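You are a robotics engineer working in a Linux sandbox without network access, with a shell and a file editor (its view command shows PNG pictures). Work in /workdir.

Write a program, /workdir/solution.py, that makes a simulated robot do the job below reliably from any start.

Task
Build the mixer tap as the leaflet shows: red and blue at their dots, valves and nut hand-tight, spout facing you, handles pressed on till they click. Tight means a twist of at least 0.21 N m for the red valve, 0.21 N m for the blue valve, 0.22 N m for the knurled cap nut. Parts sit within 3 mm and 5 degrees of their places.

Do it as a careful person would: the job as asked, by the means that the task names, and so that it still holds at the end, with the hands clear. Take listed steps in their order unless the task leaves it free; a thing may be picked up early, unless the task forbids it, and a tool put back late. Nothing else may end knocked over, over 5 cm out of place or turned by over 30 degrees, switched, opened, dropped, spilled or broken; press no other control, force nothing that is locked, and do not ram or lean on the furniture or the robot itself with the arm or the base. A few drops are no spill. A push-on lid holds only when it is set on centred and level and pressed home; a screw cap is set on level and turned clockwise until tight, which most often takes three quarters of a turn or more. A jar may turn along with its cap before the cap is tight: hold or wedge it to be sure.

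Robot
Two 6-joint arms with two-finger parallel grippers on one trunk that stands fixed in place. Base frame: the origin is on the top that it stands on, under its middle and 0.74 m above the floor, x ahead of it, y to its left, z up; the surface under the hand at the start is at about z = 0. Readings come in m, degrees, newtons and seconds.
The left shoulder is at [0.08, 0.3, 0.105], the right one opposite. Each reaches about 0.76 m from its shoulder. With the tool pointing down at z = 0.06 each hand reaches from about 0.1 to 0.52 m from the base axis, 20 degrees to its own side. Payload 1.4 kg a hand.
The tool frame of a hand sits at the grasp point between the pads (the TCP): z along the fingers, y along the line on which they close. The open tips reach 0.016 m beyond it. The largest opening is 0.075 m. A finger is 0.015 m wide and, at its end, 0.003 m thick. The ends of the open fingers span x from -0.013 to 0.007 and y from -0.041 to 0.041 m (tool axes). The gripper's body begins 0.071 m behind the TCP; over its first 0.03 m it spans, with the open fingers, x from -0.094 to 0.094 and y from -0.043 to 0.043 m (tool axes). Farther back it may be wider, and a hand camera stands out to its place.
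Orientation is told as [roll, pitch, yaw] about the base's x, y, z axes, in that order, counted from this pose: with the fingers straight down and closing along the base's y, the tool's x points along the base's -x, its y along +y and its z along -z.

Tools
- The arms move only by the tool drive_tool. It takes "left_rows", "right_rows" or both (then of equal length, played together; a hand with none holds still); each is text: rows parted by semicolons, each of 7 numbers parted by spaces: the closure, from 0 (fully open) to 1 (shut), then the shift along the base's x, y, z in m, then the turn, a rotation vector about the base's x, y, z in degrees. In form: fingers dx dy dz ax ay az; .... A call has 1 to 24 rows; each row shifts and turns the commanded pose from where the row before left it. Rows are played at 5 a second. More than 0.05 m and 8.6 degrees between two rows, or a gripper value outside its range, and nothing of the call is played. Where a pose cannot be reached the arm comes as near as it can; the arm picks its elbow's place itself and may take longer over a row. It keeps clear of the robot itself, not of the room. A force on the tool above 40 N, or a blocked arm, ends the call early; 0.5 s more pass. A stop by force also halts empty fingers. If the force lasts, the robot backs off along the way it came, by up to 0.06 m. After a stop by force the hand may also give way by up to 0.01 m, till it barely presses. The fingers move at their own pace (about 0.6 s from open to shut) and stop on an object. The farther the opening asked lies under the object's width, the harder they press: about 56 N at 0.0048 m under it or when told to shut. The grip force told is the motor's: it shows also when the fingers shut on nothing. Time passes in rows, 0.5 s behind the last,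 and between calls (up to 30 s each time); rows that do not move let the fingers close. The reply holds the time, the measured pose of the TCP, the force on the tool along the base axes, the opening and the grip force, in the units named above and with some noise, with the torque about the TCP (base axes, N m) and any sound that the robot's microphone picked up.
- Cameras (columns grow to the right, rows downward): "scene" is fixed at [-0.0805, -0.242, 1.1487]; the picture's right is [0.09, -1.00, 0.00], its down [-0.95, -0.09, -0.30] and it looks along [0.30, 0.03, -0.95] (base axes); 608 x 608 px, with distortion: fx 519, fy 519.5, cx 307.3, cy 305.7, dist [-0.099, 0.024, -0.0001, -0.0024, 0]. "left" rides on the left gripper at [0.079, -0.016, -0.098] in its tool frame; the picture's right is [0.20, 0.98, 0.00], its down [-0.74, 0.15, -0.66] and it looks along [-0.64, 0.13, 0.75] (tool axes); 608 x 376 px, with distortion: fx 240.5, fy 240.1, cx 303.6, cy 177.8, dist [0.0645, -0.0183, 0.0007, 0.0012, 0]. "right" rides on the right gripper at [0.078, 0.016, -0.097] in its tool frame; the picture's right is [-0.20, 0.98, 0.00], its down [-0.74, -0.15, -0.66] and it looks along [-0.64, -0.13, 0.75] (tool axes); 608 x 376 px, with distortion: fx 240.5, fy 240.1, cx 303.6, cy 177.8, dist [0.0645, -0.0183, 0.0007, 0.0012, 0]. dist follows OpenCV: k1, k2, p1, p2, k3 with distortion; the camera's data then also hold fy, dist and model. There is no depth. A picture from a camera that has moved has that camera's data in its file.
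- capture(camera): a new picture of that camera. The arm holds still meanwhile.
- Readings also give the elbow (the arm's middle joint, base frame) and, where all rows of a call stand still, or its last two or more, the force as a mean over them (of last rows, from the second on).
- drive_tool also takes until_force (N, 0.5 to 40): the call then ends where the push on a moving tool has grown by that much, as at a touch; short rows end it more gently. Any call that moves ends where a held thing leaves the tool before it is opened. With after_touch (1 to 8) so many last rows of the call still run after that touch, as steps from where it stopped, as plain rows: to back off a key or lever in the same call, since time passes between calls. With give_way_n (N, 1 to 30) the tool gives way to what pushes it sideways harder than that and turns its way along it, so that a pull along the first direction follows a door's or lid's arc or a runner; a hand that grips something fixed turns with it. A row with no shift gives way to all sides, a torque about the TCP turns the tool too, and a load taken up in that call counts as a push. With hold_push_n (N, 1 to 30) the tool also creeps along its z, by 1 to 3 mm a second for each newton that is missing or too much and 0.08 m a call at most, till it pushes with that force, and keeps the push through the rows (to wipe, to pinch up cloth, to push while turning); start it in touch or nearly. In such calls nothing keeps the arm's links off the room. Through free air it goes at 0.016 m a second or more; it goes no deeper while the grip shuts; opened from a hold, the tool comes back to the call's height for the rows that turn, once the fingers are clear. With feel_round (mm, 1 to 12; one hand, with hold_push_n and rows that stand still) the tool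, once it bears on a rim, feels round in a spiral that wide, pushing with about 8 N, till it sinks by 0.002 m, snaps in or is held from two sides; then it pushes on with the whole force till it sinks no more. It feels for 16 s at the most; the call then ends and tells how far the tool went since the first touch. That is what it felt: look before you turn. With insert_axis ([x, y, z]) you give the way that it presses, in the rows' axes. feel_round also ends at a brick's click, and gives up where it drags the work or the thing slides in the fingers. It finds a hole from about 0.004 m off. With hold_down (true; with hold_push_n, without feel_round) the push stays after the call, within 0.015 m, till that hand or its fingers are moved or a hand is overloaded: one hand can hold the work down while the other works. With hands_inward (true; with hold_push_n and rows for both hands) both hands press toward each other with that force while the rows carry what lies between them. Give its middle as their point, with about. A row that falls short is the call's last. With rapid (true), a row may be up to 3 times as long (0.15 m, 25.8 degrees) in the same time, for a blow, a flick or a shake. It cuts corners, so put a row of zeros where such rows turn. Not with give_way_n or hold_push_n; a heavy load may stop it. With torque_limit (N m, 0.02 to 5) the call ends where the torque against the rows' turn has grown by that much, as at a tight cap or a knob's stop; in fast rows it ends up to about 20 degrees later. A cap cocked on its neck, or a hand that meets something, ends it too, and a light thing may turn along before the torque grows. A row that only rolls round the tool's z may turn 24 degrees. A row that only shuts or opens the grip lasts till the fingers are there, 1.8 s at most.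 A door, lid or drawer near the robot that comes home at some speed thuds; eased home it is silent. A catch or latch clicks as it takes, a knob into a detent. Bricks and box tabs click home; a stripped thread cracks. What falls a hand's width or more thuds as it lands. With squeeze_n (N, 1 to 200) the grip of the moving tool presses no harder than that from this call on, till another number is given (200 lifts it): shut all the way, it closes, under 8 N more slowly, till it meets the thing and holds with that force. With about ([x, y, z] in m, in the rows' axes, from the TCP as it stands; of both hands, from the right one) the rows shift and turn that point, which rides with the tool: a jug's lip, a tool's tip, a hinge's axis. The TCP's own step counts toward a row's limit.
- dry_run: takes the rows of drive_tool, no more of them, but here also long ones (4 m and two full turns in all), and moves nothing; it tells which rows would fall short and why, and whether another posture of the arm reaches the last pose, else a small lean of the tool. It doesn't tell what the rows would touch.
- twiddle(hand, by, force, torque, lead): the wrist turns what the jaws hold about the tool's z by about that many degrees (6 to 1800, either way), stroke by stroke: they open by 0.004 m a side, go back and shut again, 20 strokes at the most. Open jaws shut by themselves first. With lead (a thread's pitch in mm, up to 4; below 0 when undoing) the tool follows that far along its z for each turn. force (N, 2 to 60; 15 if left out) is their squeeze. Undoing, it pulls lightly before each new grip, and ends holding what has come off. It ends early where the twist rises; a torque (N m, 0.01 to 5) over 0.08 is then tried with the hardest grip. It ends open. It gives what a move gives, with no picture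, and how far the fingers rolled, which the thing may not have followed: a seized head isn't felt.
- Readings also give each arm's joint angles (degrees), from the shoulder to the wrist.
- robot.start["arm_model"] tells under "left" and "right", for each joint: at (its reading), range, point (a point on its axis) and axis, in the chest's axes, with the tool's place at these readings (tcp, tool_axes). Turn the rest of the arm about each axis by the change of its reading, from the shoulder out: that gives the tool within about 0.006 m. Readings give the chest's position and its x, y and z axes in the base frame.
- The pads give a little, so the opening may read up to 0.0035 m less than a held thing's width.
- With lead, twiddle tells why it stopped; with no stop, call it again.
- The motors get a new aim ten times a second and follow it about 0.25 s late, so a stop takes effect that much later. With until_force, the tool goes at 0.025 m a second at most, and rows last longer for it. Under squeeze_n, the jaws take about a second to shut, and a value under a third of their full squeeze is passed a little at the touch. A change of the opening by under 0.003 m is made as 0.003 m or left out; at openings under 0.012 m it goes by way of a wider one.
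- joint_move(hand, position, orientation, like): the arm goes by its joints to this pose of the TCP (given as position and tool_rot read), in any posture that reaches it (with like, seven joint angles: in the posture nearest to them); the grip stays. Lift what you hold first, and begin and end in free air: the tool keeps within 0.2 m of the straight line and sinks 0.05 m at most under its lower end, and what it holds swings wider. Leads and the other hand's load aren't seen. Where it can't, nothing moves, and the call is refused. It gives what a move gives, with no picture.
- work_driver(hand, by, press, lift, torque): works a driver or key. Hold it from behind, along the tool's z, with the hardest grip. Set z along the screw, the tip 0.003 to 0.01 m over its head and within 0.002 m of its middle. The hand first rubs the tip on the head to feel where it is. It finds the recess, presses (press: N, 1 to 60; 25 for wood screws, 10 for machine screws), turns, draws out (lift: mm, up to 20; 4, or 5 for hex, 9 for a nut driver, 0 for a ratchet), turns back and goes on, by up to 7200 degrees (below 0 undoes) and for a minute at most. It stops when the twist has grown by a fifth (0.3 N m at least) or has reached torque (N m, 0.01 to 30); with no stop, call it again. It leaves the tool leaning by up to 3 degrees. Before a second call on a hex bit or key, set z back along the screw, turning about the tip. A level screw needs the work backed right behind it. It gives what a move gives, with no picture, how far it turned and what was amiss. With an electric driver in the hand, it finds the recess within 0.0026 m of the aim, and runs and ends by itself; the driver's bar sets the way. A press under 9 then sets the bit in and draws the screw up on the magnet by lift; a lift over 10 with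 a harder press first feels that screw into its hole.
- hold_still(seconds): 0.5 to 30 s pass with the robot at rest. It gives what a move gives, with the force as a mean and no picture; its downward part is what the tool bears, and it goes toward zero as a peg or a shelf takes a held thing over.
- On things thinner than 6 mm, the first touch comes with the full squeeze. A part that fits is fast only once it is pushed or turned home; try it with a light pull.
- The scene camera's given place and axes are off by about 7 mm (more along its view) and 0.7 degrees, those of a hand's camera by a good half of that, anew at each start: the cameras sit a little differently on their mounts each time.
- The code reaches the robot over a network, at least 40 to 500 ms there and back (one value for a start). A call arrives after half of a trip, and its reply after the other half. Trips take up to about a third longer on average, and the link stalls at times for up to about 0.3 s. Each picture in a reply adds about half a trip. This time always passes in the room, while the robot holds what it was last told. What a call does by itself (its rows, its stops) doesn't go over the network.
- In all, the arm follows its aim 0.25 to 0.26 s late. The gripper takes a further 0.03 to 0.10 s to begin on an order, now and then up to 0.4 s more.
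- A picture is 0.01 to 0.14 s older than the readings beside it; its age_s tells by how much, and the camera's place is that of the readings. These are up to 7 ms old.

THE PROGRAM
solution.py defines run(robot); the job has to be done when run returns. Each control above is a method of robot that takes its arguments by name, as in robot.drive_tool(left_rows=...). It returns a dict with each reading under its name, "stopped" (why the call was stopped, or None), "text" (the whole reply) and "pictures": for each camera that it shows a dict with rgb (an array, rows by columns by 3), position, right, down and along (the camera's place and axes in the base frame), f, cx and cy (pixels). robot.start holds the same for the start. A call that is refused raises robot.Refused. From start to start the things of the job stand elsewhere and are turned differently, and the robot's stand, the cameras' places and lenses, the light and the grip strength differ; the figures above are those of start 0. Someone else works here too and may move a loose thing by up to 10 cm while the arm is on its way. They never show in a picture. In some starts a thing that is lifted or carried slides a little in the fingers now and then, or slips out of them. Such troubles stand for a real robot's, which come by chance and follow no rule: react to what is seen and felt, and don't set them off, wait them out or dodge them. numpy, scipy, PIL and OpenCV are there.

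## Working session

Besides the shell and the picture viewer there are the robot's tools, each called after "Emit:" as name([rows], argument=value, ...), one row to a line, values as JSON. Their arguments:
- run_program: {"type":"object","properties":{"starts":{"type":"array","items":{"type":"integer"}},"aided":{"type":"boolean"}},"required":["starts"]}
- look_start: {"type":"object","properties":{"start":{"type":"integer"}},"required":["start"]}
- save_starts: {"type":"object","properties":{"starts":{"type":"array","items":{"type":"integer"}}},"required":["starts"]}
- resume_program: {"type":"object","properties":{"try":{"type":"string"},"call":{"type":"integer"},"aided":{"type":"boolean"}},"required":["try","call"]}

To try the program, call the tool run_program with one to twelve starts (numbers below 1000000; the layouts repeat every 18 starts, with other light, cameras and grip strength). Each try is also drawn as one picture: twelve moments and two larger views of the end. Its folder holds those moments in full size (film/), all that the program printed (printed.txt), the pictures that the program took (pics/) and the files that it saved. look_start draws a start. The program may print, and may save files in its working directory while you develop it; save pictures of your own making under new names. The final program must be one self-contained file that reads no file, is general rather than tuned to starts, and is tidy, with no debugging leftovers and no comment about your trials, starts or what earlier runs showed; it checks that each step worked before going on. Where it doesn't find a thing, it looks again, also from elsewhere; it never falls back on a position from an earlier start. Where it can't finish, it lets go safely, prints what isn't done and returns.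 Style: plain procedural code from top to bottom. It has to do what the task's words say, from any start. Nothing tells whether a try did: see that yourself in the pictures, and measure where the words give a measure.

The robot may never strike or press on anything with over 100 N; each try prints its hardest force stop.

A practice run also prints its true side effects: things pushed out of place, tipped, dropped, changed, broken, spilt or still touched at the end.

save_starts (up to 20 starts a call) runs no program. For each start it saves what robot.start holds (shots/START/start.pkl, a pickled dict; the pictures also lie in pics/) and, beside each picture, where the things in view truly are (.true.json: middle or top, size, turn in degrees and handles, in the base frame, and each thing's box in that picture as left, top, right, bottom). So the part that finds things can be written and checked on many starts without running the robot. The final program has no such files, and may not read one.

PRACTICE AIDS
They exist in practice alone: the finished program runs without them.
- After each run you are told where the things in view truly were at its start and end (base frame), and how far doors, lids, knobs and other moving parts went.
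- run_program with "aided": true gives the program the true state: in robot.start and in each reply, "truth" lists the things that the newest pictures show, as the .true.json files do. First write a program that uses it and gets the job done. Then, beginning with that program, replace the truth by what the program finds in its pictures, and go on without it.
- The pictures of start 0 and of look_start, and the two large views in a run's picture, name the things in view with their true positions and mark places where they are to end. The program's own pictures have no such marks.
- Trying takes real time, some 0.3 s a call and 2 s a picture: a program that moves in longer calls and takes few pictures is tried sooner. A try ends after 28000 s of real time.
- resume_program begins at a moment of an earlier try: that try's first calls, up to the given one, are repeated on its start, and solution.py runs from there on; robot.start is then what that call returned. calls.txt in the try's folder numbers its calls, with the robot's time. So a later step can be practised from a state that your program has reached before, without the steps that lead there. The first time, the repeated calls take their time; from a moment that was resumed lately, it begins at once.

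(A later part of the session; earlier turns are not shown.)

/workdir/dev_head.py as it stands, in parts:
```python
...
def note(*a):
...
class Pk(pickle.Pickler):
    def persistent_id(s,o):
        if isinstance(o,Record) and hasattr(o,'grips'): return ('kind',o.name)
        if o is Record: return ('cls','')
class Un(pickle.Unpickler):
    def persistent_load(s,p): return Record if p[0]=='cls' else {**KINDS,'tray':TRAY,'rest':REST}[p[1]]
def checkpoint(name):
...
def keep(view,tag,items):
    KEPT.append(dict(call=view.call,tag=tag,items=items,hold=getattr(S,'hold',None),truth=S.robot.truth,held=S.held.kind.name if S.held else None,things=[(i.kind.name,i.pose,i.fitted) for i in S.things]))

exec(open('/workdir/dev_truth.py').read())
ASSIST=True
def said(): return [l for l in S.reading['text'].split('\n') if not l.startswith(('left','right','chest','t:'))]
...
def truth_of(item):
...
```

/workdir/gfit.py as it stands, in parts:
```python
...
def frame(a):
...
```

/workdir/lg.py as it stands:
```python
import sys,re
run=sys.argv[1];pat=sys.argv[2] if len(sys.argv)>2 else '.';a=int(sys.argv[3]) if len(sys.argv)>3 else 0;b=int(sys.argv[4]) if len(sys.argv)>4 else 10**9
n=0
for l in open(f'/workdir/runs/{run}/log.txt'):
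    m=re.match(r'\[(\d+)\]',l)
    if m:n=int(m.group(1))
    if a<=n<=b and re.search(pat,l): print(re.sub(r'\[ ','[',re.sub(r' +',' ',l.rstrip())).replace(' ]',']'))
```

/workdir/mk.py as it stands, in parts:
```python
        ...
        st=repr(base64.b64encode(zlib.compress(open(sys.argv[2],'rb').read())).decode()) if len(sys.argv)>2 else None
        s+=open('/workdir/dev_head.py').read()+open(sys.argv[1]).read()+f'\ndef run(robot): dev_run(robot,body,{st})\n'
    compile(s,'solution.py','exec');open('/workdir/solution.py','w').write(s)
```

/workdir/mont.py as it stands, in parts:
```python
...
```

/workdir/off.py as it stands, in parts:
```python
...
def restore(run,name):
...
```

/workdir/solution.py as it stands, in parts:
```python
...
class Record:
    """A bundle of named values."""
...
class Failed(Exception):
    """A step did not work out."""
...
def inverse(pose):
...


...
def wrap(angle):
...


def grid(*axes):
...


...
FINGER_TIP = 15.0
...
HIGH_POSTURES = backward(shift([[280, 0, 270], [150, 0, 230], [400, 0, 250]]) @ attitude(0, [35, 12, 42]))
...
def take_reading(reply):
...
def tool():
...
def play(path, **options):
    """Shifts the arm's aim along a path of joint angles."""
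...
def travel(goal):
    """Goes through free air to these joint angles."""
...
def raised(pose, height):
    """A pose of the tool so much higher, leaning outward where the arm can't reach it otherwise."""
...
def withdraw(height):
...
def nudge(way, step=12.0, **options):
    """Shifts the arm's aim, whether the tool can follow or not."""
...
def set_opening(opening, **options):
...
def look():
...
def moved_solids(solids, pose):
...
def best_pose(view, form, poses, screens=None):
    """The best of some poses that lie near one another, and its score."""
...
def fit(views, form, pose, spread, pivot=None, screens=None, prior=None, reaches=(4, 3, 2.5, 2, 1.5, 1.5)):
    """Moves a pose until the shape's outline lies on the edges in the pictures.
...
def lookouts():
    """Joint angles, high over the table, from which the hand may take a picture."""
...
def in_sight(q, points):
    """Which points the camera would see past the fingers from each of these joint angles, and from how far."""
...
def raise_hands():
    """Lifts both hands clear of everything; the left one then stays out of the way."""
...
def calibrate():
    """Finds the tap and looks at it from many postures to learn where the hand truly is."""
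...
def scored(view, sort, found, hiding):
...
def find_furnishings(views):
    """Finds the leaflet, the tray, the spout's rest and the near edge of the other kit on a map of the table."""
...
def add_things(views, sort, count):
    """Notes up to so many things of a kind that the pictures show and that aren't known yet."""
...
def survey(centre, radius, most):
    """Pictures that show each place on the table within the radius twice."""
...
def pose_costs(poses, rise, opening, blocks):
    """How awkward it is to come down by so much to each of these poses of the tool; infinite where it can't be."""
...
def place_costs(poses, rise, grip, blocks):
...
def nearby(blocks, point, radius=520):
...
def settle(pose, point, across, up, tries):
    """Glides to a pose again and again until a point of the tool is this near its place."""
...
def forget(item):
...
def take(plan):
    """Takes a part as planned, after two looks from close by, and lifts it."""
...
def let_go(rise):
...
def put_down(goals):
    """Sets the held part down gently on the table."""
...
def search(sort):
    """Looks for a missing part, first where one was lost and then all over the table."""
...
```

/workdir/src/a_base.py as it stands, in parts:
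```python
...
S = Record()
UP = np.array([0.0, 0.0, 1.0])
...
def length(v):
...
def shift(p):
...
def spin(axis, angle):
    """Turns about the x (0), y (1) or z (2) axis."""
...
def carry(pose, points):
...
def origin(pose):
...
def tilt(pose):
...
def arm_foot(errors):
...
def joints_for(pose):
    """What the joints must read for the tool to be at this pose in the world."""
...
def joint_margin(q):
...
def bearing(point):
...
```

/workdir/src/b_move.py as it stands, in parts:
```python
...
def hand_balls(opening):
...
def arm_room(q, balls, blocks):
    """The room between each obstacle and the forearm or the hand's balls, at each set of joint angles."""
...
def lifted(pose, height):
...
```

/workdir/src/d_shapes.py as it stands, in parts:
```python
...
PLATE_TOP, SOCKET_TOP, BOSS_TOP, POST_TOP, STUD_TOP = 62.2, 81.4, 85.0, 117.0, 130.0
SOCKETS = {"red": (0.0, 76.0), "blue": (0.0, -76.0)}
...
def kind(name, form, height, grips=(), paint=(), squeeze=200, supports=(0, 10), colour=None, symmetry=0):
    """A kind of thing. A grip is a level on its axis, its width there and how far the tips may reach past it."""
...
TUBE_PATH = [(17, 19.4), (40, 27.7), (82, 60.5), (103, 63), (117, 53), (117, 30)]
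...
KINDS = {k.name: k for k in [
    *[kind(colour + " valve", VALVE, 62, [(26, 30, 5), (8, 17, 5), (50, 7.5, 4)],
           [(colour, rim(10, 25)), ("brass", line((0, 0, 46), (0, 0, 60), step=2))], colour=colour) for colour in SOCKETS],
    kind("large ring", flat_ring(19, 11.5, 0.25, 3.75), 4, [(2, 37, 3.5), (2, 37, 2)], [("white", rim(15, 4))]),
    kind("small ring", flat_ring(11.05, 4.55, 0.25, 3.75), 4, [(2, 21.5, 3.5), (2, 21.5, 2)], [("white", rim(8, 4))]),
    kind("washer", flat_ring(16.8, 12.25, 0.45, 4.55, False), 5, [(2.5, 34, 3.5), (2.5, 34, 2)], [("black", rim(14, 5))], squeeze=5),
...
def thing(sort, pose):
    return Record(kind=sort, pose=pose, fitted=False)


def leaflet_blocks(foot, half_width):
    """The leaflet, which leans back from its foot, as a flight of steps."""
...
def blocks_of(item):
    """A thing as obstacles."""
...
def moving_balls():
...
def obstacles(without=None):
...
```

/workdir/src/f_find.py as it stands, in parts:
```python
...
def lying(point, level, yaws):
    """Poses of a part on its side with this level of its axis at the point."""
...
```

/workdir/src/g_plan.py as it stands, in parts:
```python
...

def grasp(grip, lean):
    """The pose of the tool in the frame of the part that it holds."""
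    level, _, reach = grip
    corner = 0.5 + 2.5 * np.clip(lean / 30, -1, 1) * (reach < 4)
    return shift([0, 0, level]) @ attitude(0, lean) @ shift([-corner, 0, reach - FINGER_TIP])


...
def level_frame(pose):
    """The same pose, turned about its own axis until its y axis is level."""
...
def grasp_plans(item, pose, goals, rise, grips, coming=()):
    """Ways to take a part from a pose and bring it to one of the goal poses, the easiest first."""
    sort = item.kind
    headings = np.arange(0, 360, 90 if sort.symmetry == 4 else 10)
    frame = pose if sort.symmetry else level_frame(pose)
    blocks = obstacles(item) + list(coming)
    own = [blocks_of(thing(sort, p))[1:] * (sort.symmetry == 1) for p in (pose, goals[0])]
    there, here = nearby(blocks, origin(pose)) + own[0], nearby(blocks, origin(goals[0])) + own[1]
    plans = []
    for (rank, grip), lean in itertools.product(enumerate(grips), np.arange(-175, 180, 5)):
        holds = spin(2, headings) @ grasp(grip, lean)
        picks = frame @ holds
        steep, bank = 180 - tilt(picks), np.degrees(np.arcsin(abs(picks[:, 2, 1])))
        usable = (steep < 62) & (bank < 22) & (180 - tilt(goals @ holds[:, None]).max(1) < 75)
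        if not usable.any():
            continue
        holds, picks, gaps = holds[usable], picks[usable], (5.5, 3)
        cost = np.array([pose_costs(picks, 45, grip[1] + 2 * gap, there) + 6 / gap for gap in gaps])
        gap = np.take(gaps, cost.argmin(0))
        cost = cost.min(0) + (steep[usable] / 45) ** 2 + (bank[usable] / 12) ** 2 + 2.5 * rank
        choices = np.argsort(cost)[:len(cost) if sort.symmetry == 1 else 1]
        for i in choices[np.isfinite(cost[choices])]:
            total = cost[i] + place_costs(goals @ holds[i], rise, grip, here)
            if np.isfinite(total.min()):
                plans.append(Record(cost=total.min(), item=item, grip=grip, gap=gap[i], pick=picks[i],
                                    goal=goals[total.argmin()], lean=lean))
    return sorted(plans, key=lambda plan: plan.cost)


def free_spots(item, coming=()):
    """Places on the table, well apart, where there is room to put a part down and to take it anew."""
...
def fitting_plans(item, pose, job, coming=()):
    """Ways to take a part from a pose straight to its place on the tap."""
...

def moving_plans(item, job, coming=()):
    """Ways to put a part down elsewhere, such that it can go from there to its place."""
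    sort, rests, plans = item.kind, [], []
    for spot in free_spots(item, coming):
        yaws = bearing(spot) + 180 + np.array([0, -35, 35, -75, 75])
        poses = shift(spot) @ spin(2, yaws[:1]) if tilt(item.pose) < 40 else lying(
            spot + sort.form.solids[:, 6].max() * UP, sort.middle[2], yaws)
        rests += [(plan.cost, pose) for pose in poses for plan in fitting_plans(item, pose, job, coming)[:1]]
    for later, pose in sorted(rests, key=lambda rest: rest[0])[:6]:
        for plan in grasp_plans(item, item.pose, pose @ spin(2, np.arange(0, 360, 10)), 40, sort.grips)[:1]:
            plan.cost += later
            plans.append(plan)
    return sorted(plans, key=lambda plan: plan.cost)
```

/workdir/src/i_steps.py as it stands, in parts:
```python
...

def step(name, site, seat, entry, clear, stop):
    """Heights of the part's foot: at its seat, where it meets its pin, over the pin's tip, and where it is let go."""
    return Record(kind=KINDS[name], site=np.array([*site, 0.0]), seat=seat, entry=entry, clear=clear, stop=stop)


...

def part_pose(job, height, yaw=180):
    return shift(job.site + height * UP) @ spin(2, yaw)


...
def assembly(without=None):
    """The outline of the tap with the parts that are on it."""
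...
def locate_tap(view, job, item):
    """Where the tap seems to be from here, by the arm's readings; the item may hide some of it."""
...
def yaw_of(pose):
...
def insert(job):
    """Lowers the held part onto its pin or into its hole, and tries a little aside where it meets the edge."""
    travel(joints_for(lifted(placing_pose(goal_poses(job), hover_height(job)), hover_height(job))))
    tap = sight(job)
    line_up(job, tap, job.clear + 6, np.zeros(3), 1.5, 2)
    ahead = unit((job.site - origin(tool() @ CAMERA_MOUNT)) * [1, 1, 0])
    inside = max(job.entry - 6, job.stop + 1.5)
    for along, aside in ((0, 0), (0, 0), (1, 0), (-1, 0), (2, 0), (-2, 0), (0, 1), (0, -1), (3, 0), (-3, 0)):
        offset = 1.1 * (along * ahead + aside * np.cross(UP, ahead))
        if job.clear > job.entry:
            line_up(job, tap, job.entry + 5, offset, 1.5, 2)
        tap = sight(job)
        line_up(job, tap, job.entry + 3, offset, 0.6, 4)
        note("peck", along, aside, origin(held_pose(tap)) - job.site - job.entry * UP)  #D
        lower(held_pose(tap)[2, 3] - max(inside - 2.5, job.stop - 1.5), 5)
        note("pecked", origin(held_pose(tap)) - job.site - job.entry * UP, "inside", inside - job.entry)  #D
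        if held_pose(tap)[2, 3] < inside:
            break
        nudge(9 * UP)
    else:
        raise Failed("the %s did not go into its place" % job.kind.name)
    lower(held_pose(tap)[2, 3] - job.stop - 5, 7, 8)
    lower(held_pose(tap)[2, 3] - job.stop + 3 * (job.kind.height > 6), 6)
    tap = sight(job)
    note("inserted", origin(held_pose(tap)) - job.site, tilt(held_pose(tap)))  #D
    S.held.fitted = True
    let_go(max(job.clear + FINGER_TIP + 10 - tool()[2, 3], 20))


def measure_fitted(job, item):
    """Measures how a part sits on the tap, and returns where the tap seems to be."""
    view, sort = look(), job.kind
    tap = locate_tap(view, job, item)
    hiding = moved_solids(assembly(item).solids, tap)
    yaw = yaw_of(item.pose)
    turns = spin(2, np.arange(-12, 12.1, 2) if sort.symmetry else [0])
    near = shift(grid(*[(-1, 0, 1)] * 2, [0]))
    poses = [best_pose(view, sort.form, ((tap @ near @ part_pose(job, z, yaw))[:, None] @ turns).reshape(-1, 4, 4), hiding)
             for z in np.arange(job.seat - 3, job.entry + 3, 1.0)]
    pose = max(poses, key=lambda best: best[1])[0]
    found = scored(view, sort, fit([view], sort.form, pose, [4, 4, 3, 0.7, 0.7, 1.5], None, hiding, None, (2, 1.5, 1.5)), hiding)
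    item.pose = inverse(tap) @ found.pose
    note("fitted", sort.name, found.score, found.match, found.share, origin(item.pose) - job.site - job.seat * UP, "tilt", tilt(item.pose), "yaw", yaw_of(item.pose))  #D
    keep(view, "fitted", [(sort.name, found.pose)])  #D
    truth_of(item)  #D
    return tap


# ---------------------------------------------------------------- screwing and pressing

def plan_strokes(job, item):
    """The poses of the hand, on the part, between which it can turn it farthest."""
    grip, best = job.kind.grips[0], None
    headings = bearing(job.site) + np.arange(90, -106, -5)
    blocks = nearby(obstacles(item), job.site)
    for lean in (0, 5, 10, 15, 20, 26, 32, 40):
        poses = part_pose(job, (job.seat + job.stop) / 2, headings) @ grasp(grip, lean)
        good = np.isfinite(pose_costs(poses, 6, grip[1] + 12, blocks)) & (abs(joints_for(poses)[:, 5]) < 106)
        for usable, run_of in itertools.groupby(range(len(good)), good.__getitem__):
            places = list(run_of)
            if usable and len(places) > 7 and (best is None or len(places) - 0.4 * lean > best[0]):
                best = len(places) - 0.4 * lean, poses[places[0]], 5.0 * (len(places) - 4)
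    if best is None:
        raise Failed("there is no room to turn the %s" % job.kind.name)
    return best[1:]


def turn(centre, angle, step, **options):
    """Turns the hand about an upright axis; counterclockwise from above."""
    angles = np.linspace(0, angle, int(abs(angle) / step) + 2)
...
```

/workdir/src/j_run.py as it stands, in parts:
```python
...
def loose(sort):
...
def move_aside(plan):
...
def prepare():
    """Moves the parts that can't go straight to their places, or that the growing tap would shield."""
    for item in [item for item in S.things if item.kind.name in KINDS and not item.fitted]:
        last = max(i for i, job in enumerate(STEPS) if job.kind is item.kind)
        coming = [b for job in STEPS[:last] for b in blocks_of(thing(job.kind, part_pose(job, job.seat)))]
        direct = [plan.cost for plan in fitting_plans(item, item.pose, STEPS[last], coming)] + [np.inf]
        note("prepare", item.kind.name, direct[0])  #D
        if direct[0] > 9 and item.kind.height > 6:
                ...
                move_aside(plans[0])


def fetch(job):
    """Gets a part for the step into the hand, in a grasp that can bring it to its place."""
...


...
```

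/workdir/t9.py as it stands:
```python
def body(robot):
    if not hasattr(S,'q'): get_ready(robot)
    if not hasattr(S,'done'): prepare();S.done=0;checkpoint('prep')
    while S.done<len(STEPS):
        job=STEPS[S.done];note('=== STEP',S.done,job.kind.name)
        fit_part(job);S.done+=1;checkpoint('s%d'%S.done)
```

```bash
cd /workdir; cat > t0.py <<'E'
exec(open('off.py').read())
LOG=io.StringIO()
for run in ('010_start4','019_start10'):
    restore(run,'det');item=loose(KINDS['blue valve'])[0];frame=level_frame(item.pose);B=obstacles(item);R=[]
    print(run,origin(arm_foot(S.errors)),[(i.kind.name,carry(i.pose,i.kind.middle).round()) for i in S.things if length(origin(i.pose)-origin(item.pose))<200],S.leaflet[0])
    for grip in item.kind.grips:
      for lean in range(-175,180,5):
        picks=frame@spin(2,np.arange(0,360,10))@grasp(grip,lean);steep,bank=180-tilt(picks),np.degrees(np.arcsin(abs(picks[:,2,1])))
        for p,s,b in zip(picks,steep,bank):
            if s>62 or b>32: continue
            q=joints_for(p[None]);h=joints_for(lifted(p,45)[None]);m=min(joint_margin(q)[0],joint_margin(h)[0])
            if m<0: continue
            balls=hand_balls(grip[1]+6);balls[:,3]+=np.clip((-balls[:,2]-10)/16,0,4);room=arm_room(q,balls,B)[0]
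            R.append((min(room.min(),m-5,h[0,2]-30),grip,lean,round(s),round(b),round(m),q[0].round(),round(h[0,2]),round(room.min(),1),np.round(B[room.argmin()])))
    R.sort(key=lambda r:-r[0])
    for r in R[:8]: print(*r[1:])
E
python t0.py
```

```text
010_start4 [-288.47 -148.71   -0.58] [('tray', array([ 12., 238.,   5.])), ('red valve', array([-21., 271.,  40.])), ('blue valve', array([ 85., 125.,  12.])), ('large ring', array([111., 204.,  20.])), ('large ring', array([113., 268.,  20.])), ('small ring', array([ 46., 205.,  20.])), ('small ring', array([ 49., 271.,  19.])), ('washer', array([-90., 208.,  22.])), ('nut', array([-92.,  15.,  10.]))] [np.float64(487.58886042637215), np.float64(33.70078687288315), np.float64(0.9986295347545738), np.float64(0.05233595624294384), 312.0, 222, 0, 30]
(50, 7.5, 4) 100 11 0 11 [35. 51. 53. 65. 92. 16.] 41 7.1 [   0.    0.    1.    0. 2000. 2000.    0.    0.]
(26, 30, 5) 100 11 0 19 [36. 44. 66. 60. 92. 17.] 56 5.5 [   0.    0.    1.    0. 2000. 2000.    0.    0.]
(50, 7.5, 4) 105 19 10 17 [ 39.  48.  59.  60. 104.  18.] 48 5.5 [   0.    0.    1.    0. 2000. 2000.    0.    0.]
(8, 17, 5) 95 6 0 13 [36. 45. 64. 65. 91. 17.] 54 5.4 [   0.    0.    1.    0. 2000. 2000.    0.    0.]
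(8, 17, 5) 100 11 0 22 [37. 40. 74. 56. 93. 17.] 65 5.0 [  0.   0.   1.   0.  45. 120.   0.  46.]
(50, 7.5, 4) 105 26 20 9 [ 43.  54.  51.  67. 114.  20.] 38 4.2 [   0.    0.    1.    0. 2000. 2000.    0.    0.]
(50, 7.5, 4) 110 29 20 22 [ 43.  47.  63.  56. 115.  18.] 54 4.0 [   0.    0.    1.    0. 2000. 2000.    0.    0.]
(50, 7.5, 4) 110 23 10 28 [ 40.  43.  70.  51. 105.  17.] 61 4.0 [ 0.  0.  1.  0. 13. 92. 14. 62.]
019_start10 [-285.01 -153.63   -0.05] [('tray', array([ 10., 240.,   5.])), ('rest', array([104., -40.,   4.])), ('red valve', array([-23., 273.,  40.])), ('blue valve', array([ 70., 134.,  12.])), ('large ring', array([110., 209.,  20.])), ('large ring', array([110., 273.,  20.])), ('small ring', array([ 45., 209.,  20.])), ('small ring', array([ 45., 274.,  19.])), ('washer', array([-90., 209.,  19.]))] [np.float64(494.85840942752367), np.float64(22.14672282429745), np.float64(0.9961946980917455), np.float64(0.08715574274765817), 312.0, 222, 0, 30]
(26, 30, 5) 100 10 0 18 [ 39.  44.  66.  60.  86. -24.] 57 5.5 [   0.    0.    1.    0. 2000. 2000.    0.    0.]
(50, 7.5, 4) 100 10 0 11 [ 40.  50.  54.  65.  86. -23.] 42 4.1 [ 0. 76.  1.  0.  0.  0. 16. 85.]
(50, 7.5, 4) 105 18 10 13 [ 36.  50.  56.  64.  74. -25.] 45 4.0 [ 0. 76.  1.  0.  0.  0. 16. 85.]
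(50, 7.5, 4) 110 28 20 15 [ 32.  50.  58.  63.  63. -26.] 47 3.5 [   0.    0.    1.    0. 2000. 2000.    0.    0.]
(50, 7.5, 4) 95 11 10 8 [ 44.  53.  51.  68.  98. -21.] 38 5.4 [   0.    0.    1.    0. 2000. 2000.    0.    0.]
(26, 30, 5) 105 15 0 27 [ 38.  39.  75.  52.  84. -25.] 67 3.3 [ 0. 76.  1.  0.  0.  0. 16. 85.]
(50, 7.5, 4) 90 30 30 12 [ 51.  54.  53.  66. 119. -14.] 43 3.3 [   0.    0.    1.    0. 2000. 2000.    0.    0.]
(26, 30, 5) 95 5 0 8 [ 40.  50.  56.  69.  88. -24.] 44 5.7 [   0.    0.    1.    0. 2000. 2000.    0.    0.]
```

Emit:
look_start(start=4)

```text
t: 0.0
left_position: [0.3977, 0.2963, 0.11]
left_tool_rot: [-0.3, 1.2, 0.0]
left_force: [-0.2, -0.1, 0.8]
left_moment: [0.02, -0.01, 0.02]
left_opening: 0.0751
left_gripper_force: 0.0
left_joint angles: [0.4, 25.8, 0.0, 76.6, 78.9, 89.7, 0.4]
left_elbow: [0.1949, 0.2991, 0.3429]
right_position: [0.3971, -0.2969, 0.1187]
right_tool_rot: [0.2, 2.1, -0.1]
right_force: [-0.5, 1.1, -0.5]
right_moment: [0.03, -0.02, -0.01]
right_opening: 0.0751
right_gripper_force: 0.1
right_joint angles: [0.3, 26.6, 0.0, 73.6, 82.0, 89.8, 0.5]
right_elbow: [0.198, -0.2992, 0.3411]
chest position: [0.0, 0.0002, 0.105]
chest axes: [[1.0, 0.0, 0.0], [0.0, 1.0, 0.0], [0.0, 0.0, 1.0]]
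pictures: runs/024_start4/pics/000_scene.png, runs/024_start4/pics/000_right.png, runs/024_start4/pics/000_left.png
```

```bash
cd /workdir; python - <<'E'
s=open('src/g_plan.py').read()
a=s.index('def moving_plans')
s=s[:a]+'''def resting_poses(sort, spot, upright):
    """Poses in which a part may be left at a spot, standing or on its side."""
    yaws = bearing(spot) + 180 + np.array([0, -35, 35, -75, 75, -110, 110, 180])
    if upright:
        return shift(spot) @ spin(2, yaws[:5 if sort.symmetry == 1 else 1])
    return lying(spot + sort.form.solids[:, 6].max() * UP, sort.middle[2], yaws)


def moving_plans(item, job, coming=()):
    """Ways to put a part down elsewhere, best such that it can go from there to its place."""
    sort, rests, plans = item.kind, [], []
    for spot in free_spots(item, coming):
        for pose in resting_poses(sort, spot, tilt(item.pose) < 40):
            rests.append((min([plan.cost for plan in fitting_plans(item, pose, job, coming)] + [30]), pose))
    for later, pose in sorted(rests, key=lambda rest: rest[0]):
        if len(plans) > 4 or (plans and later > min(plan.cost for plan in plans)):
            break
        for plan in grasp_plans(item, item.pose, pose @ spin(2, np.arange(0, 360, 10)), 40, sort.grips)[:1]:
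            plan.cost += later
            plans.append(plan)
    return sorted(plans, key=lambda plan: plan.cost)


'''
s=s.replace("+ (bank[usable] / 12) ** 2 + 2.5 * rank\n","+ (bank[usable] / 12) ** 2 + 2.5 * rank\n        cost += np.clip(1 - abs(lean - END_ON) / 25, 0, 1) * 3 * (sort.symmetry == 4)\n")
s=s.replace("def grasp(grip","END_ON = -39  # the lean at which the camera looks along the axis of a held part\n\n\ndef grasp(grip",1)
open('src/g_plan.py','w').write(s)
E
for r in 010_start4 019_start10 019_start16 008_start0; do echo $r; done | xargs -P2 -n1 env OMP_NUM_THREADS=1 python t.py
```

```text
019_start10 29s 2/20 2/10 2/25 6/55 2/20 8/50 3/25 4/30 3/30 2/20 4/40 3/15 3/30 2/20
   move blue valve cost 8.5 lean 100 grip (26, 30, 5) to [-251.   39.   15.]
010_start4 32s 2/15 2/15 2/25 7/60 2/20 2/20 3/20 4/35 3/30 2/20 4/40 3/15 6/45 2/20
   move blue valve cost 8.9 lean 100 grip (26, 30, 5) to [-251.   40.   15.]
   move nut cost 6.6 lean 0 grip (10, 35, 5.5) to [-120.  100.    0.]
019_start16 20s 2/15 3/25 3/30 6/55 2/25 3/20 3/30 5/40 4/35 4/20 6/45 4/10 2/20 2/20
   move blue valve cost 16.4 lean 85 grip (26, 30, 5) to [-244.  -21.   15.]
008_start0 27s 2/5 2/5 6/55 7/-50 2/20 2/25 2/15 2/15 1/15 2/20 2/15 3/15 2/20 7/-30
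   move red valve cost 15.1 lean 105 grip (50, 7.5, 4) to [-126.   48.   15.]
```

```bash
cd /workdir; for r in 020_start7 021_start7 022_start7 023_start7; do python lg.py $r 'fitted' 0 3000 | cut -c1-110 | awk 'NR<=60' | awk '{k=$3 $4; c[k]++; if (c[k]<=2) print}' ; done; python lg.py 021_start7 'twists|stroke ' 0 3000 | cut -c1-150 | head -24
```

```text
[106] fitted washer 0.9 0.92 0.94 [0.03 0.05 0.94] tilt 0.09 yaw -10.32
[129] fitted washer 0.88 0.9 0.87 [0.41 0.15 -0.26] tilt 0.86 yaw -40.16
[161] fitted red valve 0.66 0.87 0.85 [0.51 0.18 4.31] tilt 0.59 yaw 19.88
[164] fitted red valve 0.64 0.89 0.95 [-0.03 -0.16 5.96] tilt 0.66 yaw 19.88
[267] fitted blue valve 0.68 0.79 0.97 [-0.68 -1.26 7.4] tilt 0.79 yaw 80.05
[271] fitted blue valve 0.7 0.83 1.0 [-0.49 -0.18 5.41] tilt 0.99 yaw 80.05
[381] fitted shroud 0.44 0.71 0.93 [1.15 -0.16 -0.81] tilt 0.43 yaw 39.41
[413] fitted shroud 0.56 0.67 0.94 [1.3 0.01 -0.17] tilt 1.08 yaw 20.15
[453] fitted small ring 0.46 0.81 0.84 [-1.01 0.45 1.34] tilt 1.76 yaw -19.77
[501] fitted small ring 0.6 0.85 0.84 [-0.77 -0.23 1.05] tilt 1.83 yaw -49.65
[563] fitted large ring 0.52 0.82 0.51 [1.26 0.25 -0.97] tilt 0.86 yaw -30.06
[600] fitted spout 0.58 0.72 0.55 [2.05 0.88 -2.82] tilt 1.45 yaw -173.97
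[666] fitted large ring 0.73 0.81 0.76 [0.91 0.8 -2.8] tilt 2.74 yaw -70.68
[696] fitted nut 0.63 0.81 1.0 [-0.37 -0.33 8.57] tilt 0.66 yaw 49.88
[699] fitted nut 0.68 0.93 1.0 [-0.01 0.41 6.98] tilt 0.86 yaw 49.87
[708] fitted nut 0.6 0.87 1.0 [-0.06 -0.43 8.22] tilt 1.15 yaw 49.87
[718] fitted nut 0.63 0.84 1.0 [-0.96 0.36 7.48] tilt 0.99 yaw 49.87
[728] fitted nut 0.61 0.88 0.99 [-0.1 -0.82 8.81] tilt 1.31 yaw 49.87
[736] fitted nut 0.65 0.84 1.0 [-0.14 -1.39 8.91] tilt 1.4 yaw 49.87
[746] fitted nut 0.67 0.86 1.0 [-0.12 -1.07 6.24] tilt 1.04 yaw 49.87
[773] fitted nut 0.59 0.84 1.0 [-0.73 0.25 4.49] tilt 0.94 yaw 49.86
[782] fitted nut 0.6 0.76 1.0 [-0.65 0.29 3.49] tilt 1.18 yaw 49.86
[790] fitted nut 0.64 0.86 1.0 [-0.92 -1.41 3.37] tilt 0.84 yaw 49.85
[807] fitted nut 0.62 0.83 1.0 [-0.91 -0.04 2.43] tilt 0.66 yaw 49.85
[823] fitted nut 0.5 0.81 1.0 [-0.83 -0.14 2.75] tilt 1.46 yaw 49.85
[839] fitted nut 0.49 0.72 1.0 [-0.99 0.73 2.37] tilt 1.17 yaw 49.85
[855] fitted nut 0.44 0.74 1.0 [-0.87 -0.14 3.] tilt 1.01 yaw 49.84
[823] fitted nut 0.51 0.83 1.0 [-0.92 -0.25 2.51] tilt 1.03 yaw 180.0
[847] fitted nut 0.58 0.91 1.0 [-0.14 -0.38 1.78] tilt 1.27 yaw 179.99
[871] fitted nut 0.64 0.8 1.0 [-0.71 0.17 1.11] tilt 0.91 yaw 179.99
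[896] fitted nut 0.63 0.85 0.96 [0.17 -0.9 0.86] tilt 0.98 yaw 179.99
[922] fitted nut 0.64 0.91 1.0 [0.02 0.11 0.28] tilt 1.76 yaw 179.99
[948] fitted red handle 0.53 0.71 0.98 [-1.34 1.04 3.22] tilt 1.44 yaw 71.47
[951] fitted red handle 0.55 0.8 1.0 [-0.26 0.51 2.41] tilt 0.34 yaw 75.07
[1066] fitted blue handle 0.43 0.57 1.0 [0.57 -0.01 1.32] tilt 0.51 yaw 76.73
[1069] fitted blue handle 0.5 0.75 1.0 [-1.36 -0.33 3.23] tilt 0.67 yaw 63.88
[924] fitted nut 0.64 0.89 0.97 [0.14 0.03 -0.39] tilt 0.95 yaw -180.0
[955] fitted nut 0.65 0.82 0.66 [-0.64 0.01 -1.24] tilt 0.72 yaw -180.0
[987] fitted nut 0.69 0.91 0.69 [-0.05 1.09 -1.3] tilt 1.06 yaw -180.0
[1019] fitted nut 0.62 0.84 1.0 [0.3 -1.55 0.06] tilt 1.15 yaw 180.0
[1051] fitted nut 0.29 0.59 0.67 [-0.03 -0.89 -2.76] tilt 1.06 yaw -180.0
[1079] fitted red handle 0.64 0.85 1.0 [-0.06 0.74 0.09] tilt 0.35 yaw 128.56
[1082] fitted red handle 0.57 0.76 1.0 [0.2 1.04 0.08] tilt 0.26 yaw 126.83
[1156] fitted blue handle 0.59 0.82 1.0 [-0.94 -1.16 -1.14] tilt 1.19 yaw -111.18
[1159] fitted blue handle 0.58 0.84 0.99 [0.59 -0.52 -1.19] tilt 0.66 yaw -111.84
[705] stroke 143.94 False 34.3 [0.02, 0.1, 0.05] [1.62 -3.59 140.84]
[715] stroke 144.19 False 33.0 [-0.08, 0.02, 0.04] [0.09 -1.85 142.52]
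[725] stroke 144.44 False 33.3 [0.01, 0.04, 0.07] [-1.09 0.09 142.74]
[733] stroke 144.46 False 33.0 [-0.11, 0.03, 0.06] [1.87 -2.63 141.96]
[743] stroke 144.58 False 34.0 [0.29, -0.2, -0.01] [0.69 -2.41 143.28]
[752] stroke 144.56 False 35.0 [-0.25, 0.34, -0.04] [1.9 -3.39 142.39]
[761] stroke 144.17 False 34.7 [-0.04, -0.07, 0.1] [1.69 -3.67 142.48]
[770] stroke 144.69 False 33.0 [0.07, 0.1, 0.06] [1.49 -2.28 141.91]
[779] stroke 144.14 False 33.0 [0.02, -0.15, 0.05] [-0.97 0.47 141.86]
[787] stroke 143.56 False 33.0 [-0.32, 0.31, -0.01] [1.51 -2.62 141.89]
[797] twists [0.1]
[798] twists [0.1, 0.18]
[799] twists [0.1, 0.18, 0.25]
[800] twists [0.1, 0.18, 0.25, 0.13]
[801] twists [0.1, 0.18, 0.25, 0.13, 0.1]
[802] twists [0.1, 0.18, 0.25, 0.13, 0.1, 0.18]
[803] twists [0.1, 0.18, 0.25, 0.13, 0.1, 0.18, 0.14]
[804] twists [0.1, 0.18, 0.25, 0.13, 0.1, 0.18, 0.14, 0.09]
[804] stroke 84.17 False 32.6 [-0.04, -0.09, 0.09] [3.93 -2.03 141.82]
[813] twists [0.1]
[814] twists [0.1, 0.19]
[815] twists [0.1, 0.19, 0.17]
[816] twists [0.1, 0.19, 0.17, 0.16]
[817] twists [0.1, 0.19, 0.17, 0.16, 0.18]
```

```bash
cd /workdir; python - <<'E'
s=open('src/i_steps.py').read()
a=s.index('def measure_fitted');
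s=s[:a]+'''def measure_fitted(job, item):
    """Measures how a part sits on the tap; returns where the tap seems to be and how well the part shows."""
    view, sort = look(), job.kind
    tap = locate_tap(view, job, item)
    hiding = moved_solids(assembly(item).solids, tap)
    yaw = yaw_of(item.pose)
    turns = spin(2, np.arange(-14, 14.1, 1.5) if sort.symmetry else [0])
    near = shift(grid(*[(-1, 0, 1)] * 2, [0]))
    poses = [best_pose(view, sort.form, ((tap @ near @ part_pose(job, z, yaw))[:, None] @ turns).reshape(-1, 4, 4), hiding)
             for z in np.arange(job.seat - 3, job.clear + 3, 1.0)]
    pose = max(poses, key=lambda best: best[1])[0]
    lean = 1 if sort.symmetry == 1 else 4
    found = fit([view], sort.form, pose, [lean, lean, 3, 0.7, 0.7, 1.5], None, hiding, None, (2, 1.5, 1.5))
    item.pose = inverse(tap) @ scored(view, sort, found, hiding).pose
    note("fitted", sort.name, found.score, found.match, found.share, origin(item.pose) - job.site - job.seat * UP, "tilt", tilt(item.pose), "yaw", yaw_of(item.pose))  #D
    keep(view, "fitted", [(sort.name, found.pose)])  #D
    truth_of(item)  #D
    return tap, found.score


def look_from(place, points):
    """Brings the camera as near to a place as it can get with these points in its picture."""
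    q = lookouts()
    seen, _, eyes = in_sight(q, points)
    travel(q[np.argmin(length(origin(eyes) - place) + 600 * (1 - seen.mean(1)) + 0.1 * abs(q - S.q).max(1))])


def check_seat(job, item):
    """Makes sure, from a second side if need be, that a part lies level and low enough on its place."""
    for side in (None, (-110, 0, 240), (-60, 90, 240)):
        if side:
            look_from(job.site + side, job.site + grid((-30, 30), (-30, 30), (job.seat, job.clear)))
        _, score = measure_fitted(job, item)
        off = origin(item.pose) - job.site - job.rest * UP
        if score > 0.25 and length(off[:2]) < 3.5 and off[2] < 5 and tilt(item.pose) < 7:
            return
    item.fitted = False
    if score < 0.25:
        forget(item)
    raise Failed("the %s does not sit in its place" % job.kind.name)


# ---------------------------------------------------------------- screwing, swivelling and pressing

TIGHT = 0.45  # N m as the motors tell it: the twist that is asked for, and the joints' friction on top
TUBE_GRIP = np.array([92, 0, 62])


def plan_strokes(job, item):
    """The pose of the hand, on the part, from which it can turn it farthest, and that angle."""
    grip, best = job.kind.grips[0], None
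    headings = bearing(job.site) + np.arange(90, -106, -5)
    blocks = nearby(obstacles(item), job.site)
    for lean in (0, 5, 10, 15, 20, 26, 32, 40):
        poses = part_pose(job, (job.seat + job.stop) / 2, headings) @ grasp(grip, lean)
        good = np.isfinite(pose_costs(poses, 6, grip[1] + 12, blocks)) & (abs(joints_for(poses)[:, 5]) < 106)
        for usable, run_of in itertools.groupby(range(len(good)), good.__getitem__):
            places = list(run_of)
            if usable and len(places) > 7 and (best is None or len(places) - 0.4 * lean > best[0]):
                best = len(places) - 0.4 * lean, poses[places[0]], 5.0 * (len(places) - 4)
    if best is None:
        raise Failed("there is no room to turn the %s" % job.kind.name)
    return best[1:]


def turn(centre, angle, step, **options):
    """Turns the hand about an upright axis; counterclockwise from above."""
    angles = np.linspace(0, angle, int(abs(angle) / step) + 2)
    path = joints_for(shift(centre) @ spin(2, angles) @ shift(-centre) @ tool())
    return play(path[:np.argmax(np.r_[np.isnan(path).any(1), True])], **options)


def turned_from(pose):
    """How far the hand has turned clockwise from a pose."""
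    return (yaw_of(pose @ inverse(tool())) + 60) % 360 - 60


def stroke_down(centre, stroke):
    """Turns the gripped part clockwise, by small steps once it resists; tells whether it got tight."""
    start, twists = tool(), [0.0]
    if turn(centre, -stroke, 6, torque_limit=0.25):
        return False
    while turned_from(start) < stroke and len(twists) < stroke / 2 and S.opening > 5:
        turn(centre, -3, 4)
        twists.append(S.reading["right_moment"][2])
        if min(twists[-2:]) > TIGHT:
            note("twists", twists[-12:])  #D
            return True
    note("twists", len(twists), max(twists))  #D
    return False


def screw_down(job, item):
    """Turns a part clockwise, stroke by stroke, until it is tight."""
    start, stroke = plan_strokes(job, item)
    level, width, reach = job.kind.grips[0]
    note("strokes", stroke, 180 - tilt(start), joints_for(start))  #D
    set_opening(width + 12)
    travel(joints_for(raised(start, job.kind.height - level + reach + 10)))
    for _ in range(int(3200 / stroke)):
        tap = locate_tap(look(), job, item)
        centre = carry(tap, job.site)
        settle(tap @ start, np.zeros(3), 1, 1, 3)
        set_opening(0, squeeze_n=200)
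        if abs(S.opening - width) > 4:
            raise Failed("the %s was not gripped" % job.kind.name)
        nudge(-1.5 * UP)
        tight = stroke_down(centre, stroke)
        note("stroke", turned_from(tap @ start), tight, S.opening, S.reading["right_moment"], origin(inverse(tap) @ tool()) - job.site)  #D
        set_opening(width + 12)
        if tight:
            withdraw(job.kind.height - level + reach + 10)
            item.pose = part_pose(job, job.seat)
            return
        turn(centre, turned_from(tap @ start), 7.5)
    raise Failed("the %s did not get tight" % job.kind.name)


def aim_spout(job, item, slack):
    """Swivels the spout until it faces the robot; tells whether it had to be moved."""
    for tries in range(5):
        look_from(carry(item.pose, [70, 0, 220]), carry(item.pose, [(x, 0, z) for x, z in TUBE_PATH] + [(-25, 0, 50)]))
        tap, score = measure_fitted(job, item)
        off = wrap(180 - yaw_of(item.pose))
        item.pose = part_pose(job, job.seat, 180 - off)
        if score > 0.25 and abs(off) < slack:
            return tries > 0
        holds = np.array([shift(TUBE_GRIP) @ spin(2, heading) @ grasp((0, 15, 7), lean)
                          for heading in (0, 180) for lean in range(-30, 41, 10)])
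        blocks = nearby(obstacles(item), job.site) + blocks_of(item)[:1]
        costs = sum(place_costs(pose @ holds, 30, (0, 30), blocks) for pose in (item.pose, part_pose(job, job.seat)))
        if score < 0.25 or not np.isfinite(costs.min()):
            break
        start, goal = (tap @ pose @ holds[costs.argmin()] for pose in (item.pose, part_pose(job, job.seat)))
        set_opening(34)
        travel(joints_for(lifted(start, 30)))
        settle(start, np.zeros(3), 1.5, 1.5, 3)
        set_opening(0, squeeze_n=20)
        turn(carry(tap, job.site), off, 1.5)
        settle(goal, np.zeros(3), 1, 5, 3)
        note("swivelled", off, S.opening, S.reading["right_force"])  #D
        set_opening(34)
        withdraw(35)
        item.pose = part_pose(job, job.seat)
    raise Failed("the spout does not face the robot")


def press_home(job, item):
    """Presses on a handle's cap with the shut fingers until it clicks."""
    blocks = nearby(obstacles(item), job.site)
    top = job.seat + job.kind.height + 2
    poses = np.array([part_pose(job, top, bearing(job.site)) @ grasp((0, 0, 0), lean) for lean in range(10, 41, 5)])
    pose = poses[np.argmax(np.isfinite(pose_costs(poses, 10, 0, blocks)))]
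    set_opening(0, squeeze_n=20)
    travel(joints_for(raised(pose, 25)))
    settle(lifted(locate_tap(look(), job, item) @ pose, 4), FINGER_TIP * UP, 1, 2, 3)
    clicked = False
    for _ in range(20):
        went = nudge(-7 * UP, 3.6)
        note("press", carry(tool(), FINGER_TIP * UP) - job.site, S.reading["right_force"], said())  #D
        clicked = any(sound in S.reading["text"] for sound in ("snap", "click"))
        if clicked or not went or S.reading["right_force"][2] > 36:
            break
    nudge(25 * UP)
    withdraw(40)
    set_opening(50)
    if not clicked:
        raise Failed("the %s did not click" % job.kind.name)


'''
a=s.index('def step(');b=s.index('def part_pose')
s=s[:a]+'''def step(name, site, seat, entry, clear, stop, rest=None):
    """Heights of a part's foot: at its seat, where it meets its pin, over the pin's tip, and where it is let go.

    rest is where it then lies, if it has to be screwed or pressed to its seat.
    """
    return Record(kind=KINDS[name], site=np.array([*site, 0.0]), seat=seat, entry=entry, clear=clear, stop=stop,
                  rest=rest or seat)


POST = (0, 0)
STEPS = (
    [step("washer", at, SOCKET_TOP, BOSS_TOP, BOSS_TOP, SOCKET_TOP) for at in SOCKETS.values()]
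    + [step(colour + " valve", at, 70.2, BOSS_TOP, BOSS_TOP, 74.3, 75) for colour, at in SOCKETS.items()]
    + [step("shroud", at, 62.6, 89, 132, 62.6) for at in SOCKETS.values()]
    + [step("small ring", at, 109.5, 132, 132, 116) for at in SOCKETS.values()]
    + [step("large ring", POST, 62.6, POST_TOP, STUD_TOP, 72), step("spout", POST, 66.7, POST_TOP, STUD_TOP, 66.7),
       step("large ring", POST, 115.3, POST_TOP, STUD_TOP, 115.3), step("nut", POST, 118.5, STUD_TOP, STUD_TOP, 127, 127)]
    + [step(colour + " handle", at, 113.7, 132, 132, 120, 115) for colour, at in SOCKETS.items()])
SPOUT_STEP = STEPS[9]


'''+s[b:]
s=s.replace('''    S.held.fitted = True
    let_go(''','''    S.held.fitted = job
    let_go(''')
open('src/i_steps.py','w').write(s)

s=open('src/d_shapes.py').read()
s=s.replace("return Record(kind=sort, pose=pose, fitted=False)",'"""A thing at a pose; fitted names the step that has put it on the tap."""\n    return Record(kind=sort, pose=pose, fitted=None)')
open('src/d_shapes.py','w').write(s)

s=open('src/j_run.py').read()
a=s.index('def fetch')
s=s[:a]+'''def find_missing():
    for sort in KINDS.values():
        while sum(item.kind is sort for item in S.things) < sum(job.kind is sort for job in STEPS):
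            search(sort)


def fetch(job):
    """Gets a part for the step into the hand, in a grasp that can bring it to its place."""
    for _ in range(4):
        direct = sorted((plan for item in loose(job.kind) for plan in fitting_plans(item, item.pose, job)),
                        key=lambda plan: plan.cost)
        moves = [] if direct and direct[0].cost < 12 else moving_plans(loose(job.kind)[0], job)
        if direct and (not moves or direct[0].cost < moves[0].cost + 2):
            take(direct[0])
            return
        if not moves:
            break
        move_aside(moves[0])
    raise Failed("the %s can't be taken where it is" % job.kind.name)


def fitted_by(job):
    return next((item for item in S.things if item.fitted is job), None)


def fit_part(job):
    """Does one step of the leaflet, or what is left of it."""
    if not fitted_by(job):
        find_missing()
        fetch(job)
        insert(job)
        check_seat(job, fitted_by(job))
    item = fitted_by(job)
    item.pose = part_pose(job, job.rest, yaw_of(item.pose))
    if job.kind.name.endswith(("valve", "nut")):
        screw_down(job, item)
    if job is SPOUT_STEP:
        aim_spout(job, item, 4)
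    if job.kind.name == "nut" and aim_spout(SPOUT_STEP, fitted_by(SPOUT_STEP), 2.5):
        screw_down(job, item)
        aim_spout(SPOUT_STEP, fitted_by(SPOUT_STEP), 2.5)
    if job.kind.name.endswith("handle"):
        press_home(job, item)
    item.pose = part_pose(job, job.seat, yaw_of(item.pose))


def put_away():
    """Sets the held part down at a free spot, whichever way the hand can."""
    item = S.held
    for spot, upright in itertools.product(free_spots(item), (True, False)[:1 if item.kind.height < 6 else 2]):
        goals = (resting_poses(item.kind, spot, upright)[:, None] @ spin(2, np.arange(0, 360, 15))).reshape(-1, 4, 4)
        if np.isfinite(place_costs(lifted(goals @ inverse(S.hold), 3), 37, S.grip, nearby(obstacles(), spot))).any():
            put_down(goals)
            return
    raise Failed("there is no place to put the %s down" % item.kind.name)


def free_hand():
    """Gets the hand empty and clear of things."""
    if not S.held:
        set_opening(min(S.opening + 12, 75))
    if arm_room(S.q[None], moving_balls(), obstacles()).min() < 15:
        withdraw(max(40, min(STUD_TOP + 20 - (tool() @ S.hold)[2, 3], 90) if S.held else 0))
    if S.held:
        put_away()


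def persist(action, *arguments):
    """Does something, and when it goes wrong frees the hand and tries again."""
    for tries in range(8):
        try:
            if tries:
                free_hand()
            return action(*arguments)
        except Failed as problem:
            print("Trouble:", problem)
            note("TROUBLE", problem)  #D
    raise Failed("it went wrong too often")


def get_ready():
    """Finds the tap, learns the arm's errors and finds the parts."""
    raise_hands()
    views = calibrate() + survey(np.zeros(3), 1000, 14)
    checkpoint("cal")  #D
    find_furnishings(views)
    for sort in KINDS.values():
        add_things(views, sort, sum(job.kind is sort for job in STEPS))
    S.unknown = 0
    checkpoint("det")  #D


def begin(robot):
    S.robot, S.closure, S.held, S.lost_at, S.things, S.clutter = robot, 0.0, None, None, [], []
    S.unknown, S.leaflet, S.table_tone = 85, leaflet_blocks(shift([190, 0, 0]), 330), 0
    take_reading(robot.start)


def park():
    free_hand()
    travel(HIGH_POSTURES[1])


'''
s=s.replace('''    for item in [item for item in S.things if item.kind.name in KINDS and not item.fitted]:''','''    find_missing()
    for item in [item for item in S.things if item.kind.name in KINDS]:''')
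open('src/j_run.py','w').write(s)

s=open('dev_head.py').read()
s=s.replace("ASSIST=True","ASSIST=False")
s=s.replace("        if o is Record: return","        if isinstance(o,Record) and hasattr(o,'seat'): return ('job',STEPS.index(o))\n        if o is Record: return")
s=s.replace("return Record if p[0]=='cls' else","return Record if p[0]=='cls' else STEPS[p[1]] if p[0]=='job' else")
s=s.replace("i.pose,i.fitted) for","i.pose,bool(i.fitted)) for")
open('dev_head.py','w').write(s)
open('t9.py','w').write('''def body(robot):
    if not hasattr(S,'q'): begin(robot);get_ready()
    if not hasattr(S,'done'): persist(prepare);S.done=0;checkpoint('prep')
    while S.done<len(STEPS):
        job=STEPS[S.done];note('=== STEP',S.done,job.kind.name)
        persist(fit_part,job);S.done+=1;checkpoint('s%d'%S.done)
    park();print('all done')
''')
E
cat dev_truth.py; python mk.py t9.py; python -m pyflakes solution.py 2>/dev/null | head
```

```text
NAMES={'black sealing washer':'washer','valve shroud':'shroud','small white ring':'small ring','large white ring':'large ring','swivel spout':'spout','red valve':'red valve','blue valve':'blue valve','red-capped handle':'red handle','blue-capped handle':'blue handle','knurled cap nut':'nut'}
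def tap_in_base():
    f=origin(ARM_FOOT)-origin(arm_foot(S.errors));return np.array([348 if f[0]>323 else 298,round(f[1]/50)*50,0])
def truth_things(truth):
    out=[];tap=tap_in_base()
    for t in truth:
        if t['name'] in NAMES: out.append((NAMES[t['name']],np.array(t['centre'])*1e3-tap,t['yaw'],t['tilt'],np.array(t['foot_top_z'])*1e3))
    return out
```

```bash
cd /workdir; python - <<'E'
s=open('src/i_steps.py').read()
s=s.replace('''    clicked = False
    for _ in range(20):
        went = nudge(-7 * UP, 3.6)''','''    for pushes in range(1, 21):
        went = nudge(-7 * UP, 3.6)''').replace("    nudge(25 * UP)\n    withdraw(40)","    nudge(7 * pushes * went * UP)\n    withdraw(40)")
open('src/i_steps.py','w').write(s)
E
python mk.py t9.py
```

```text
(no output)
```

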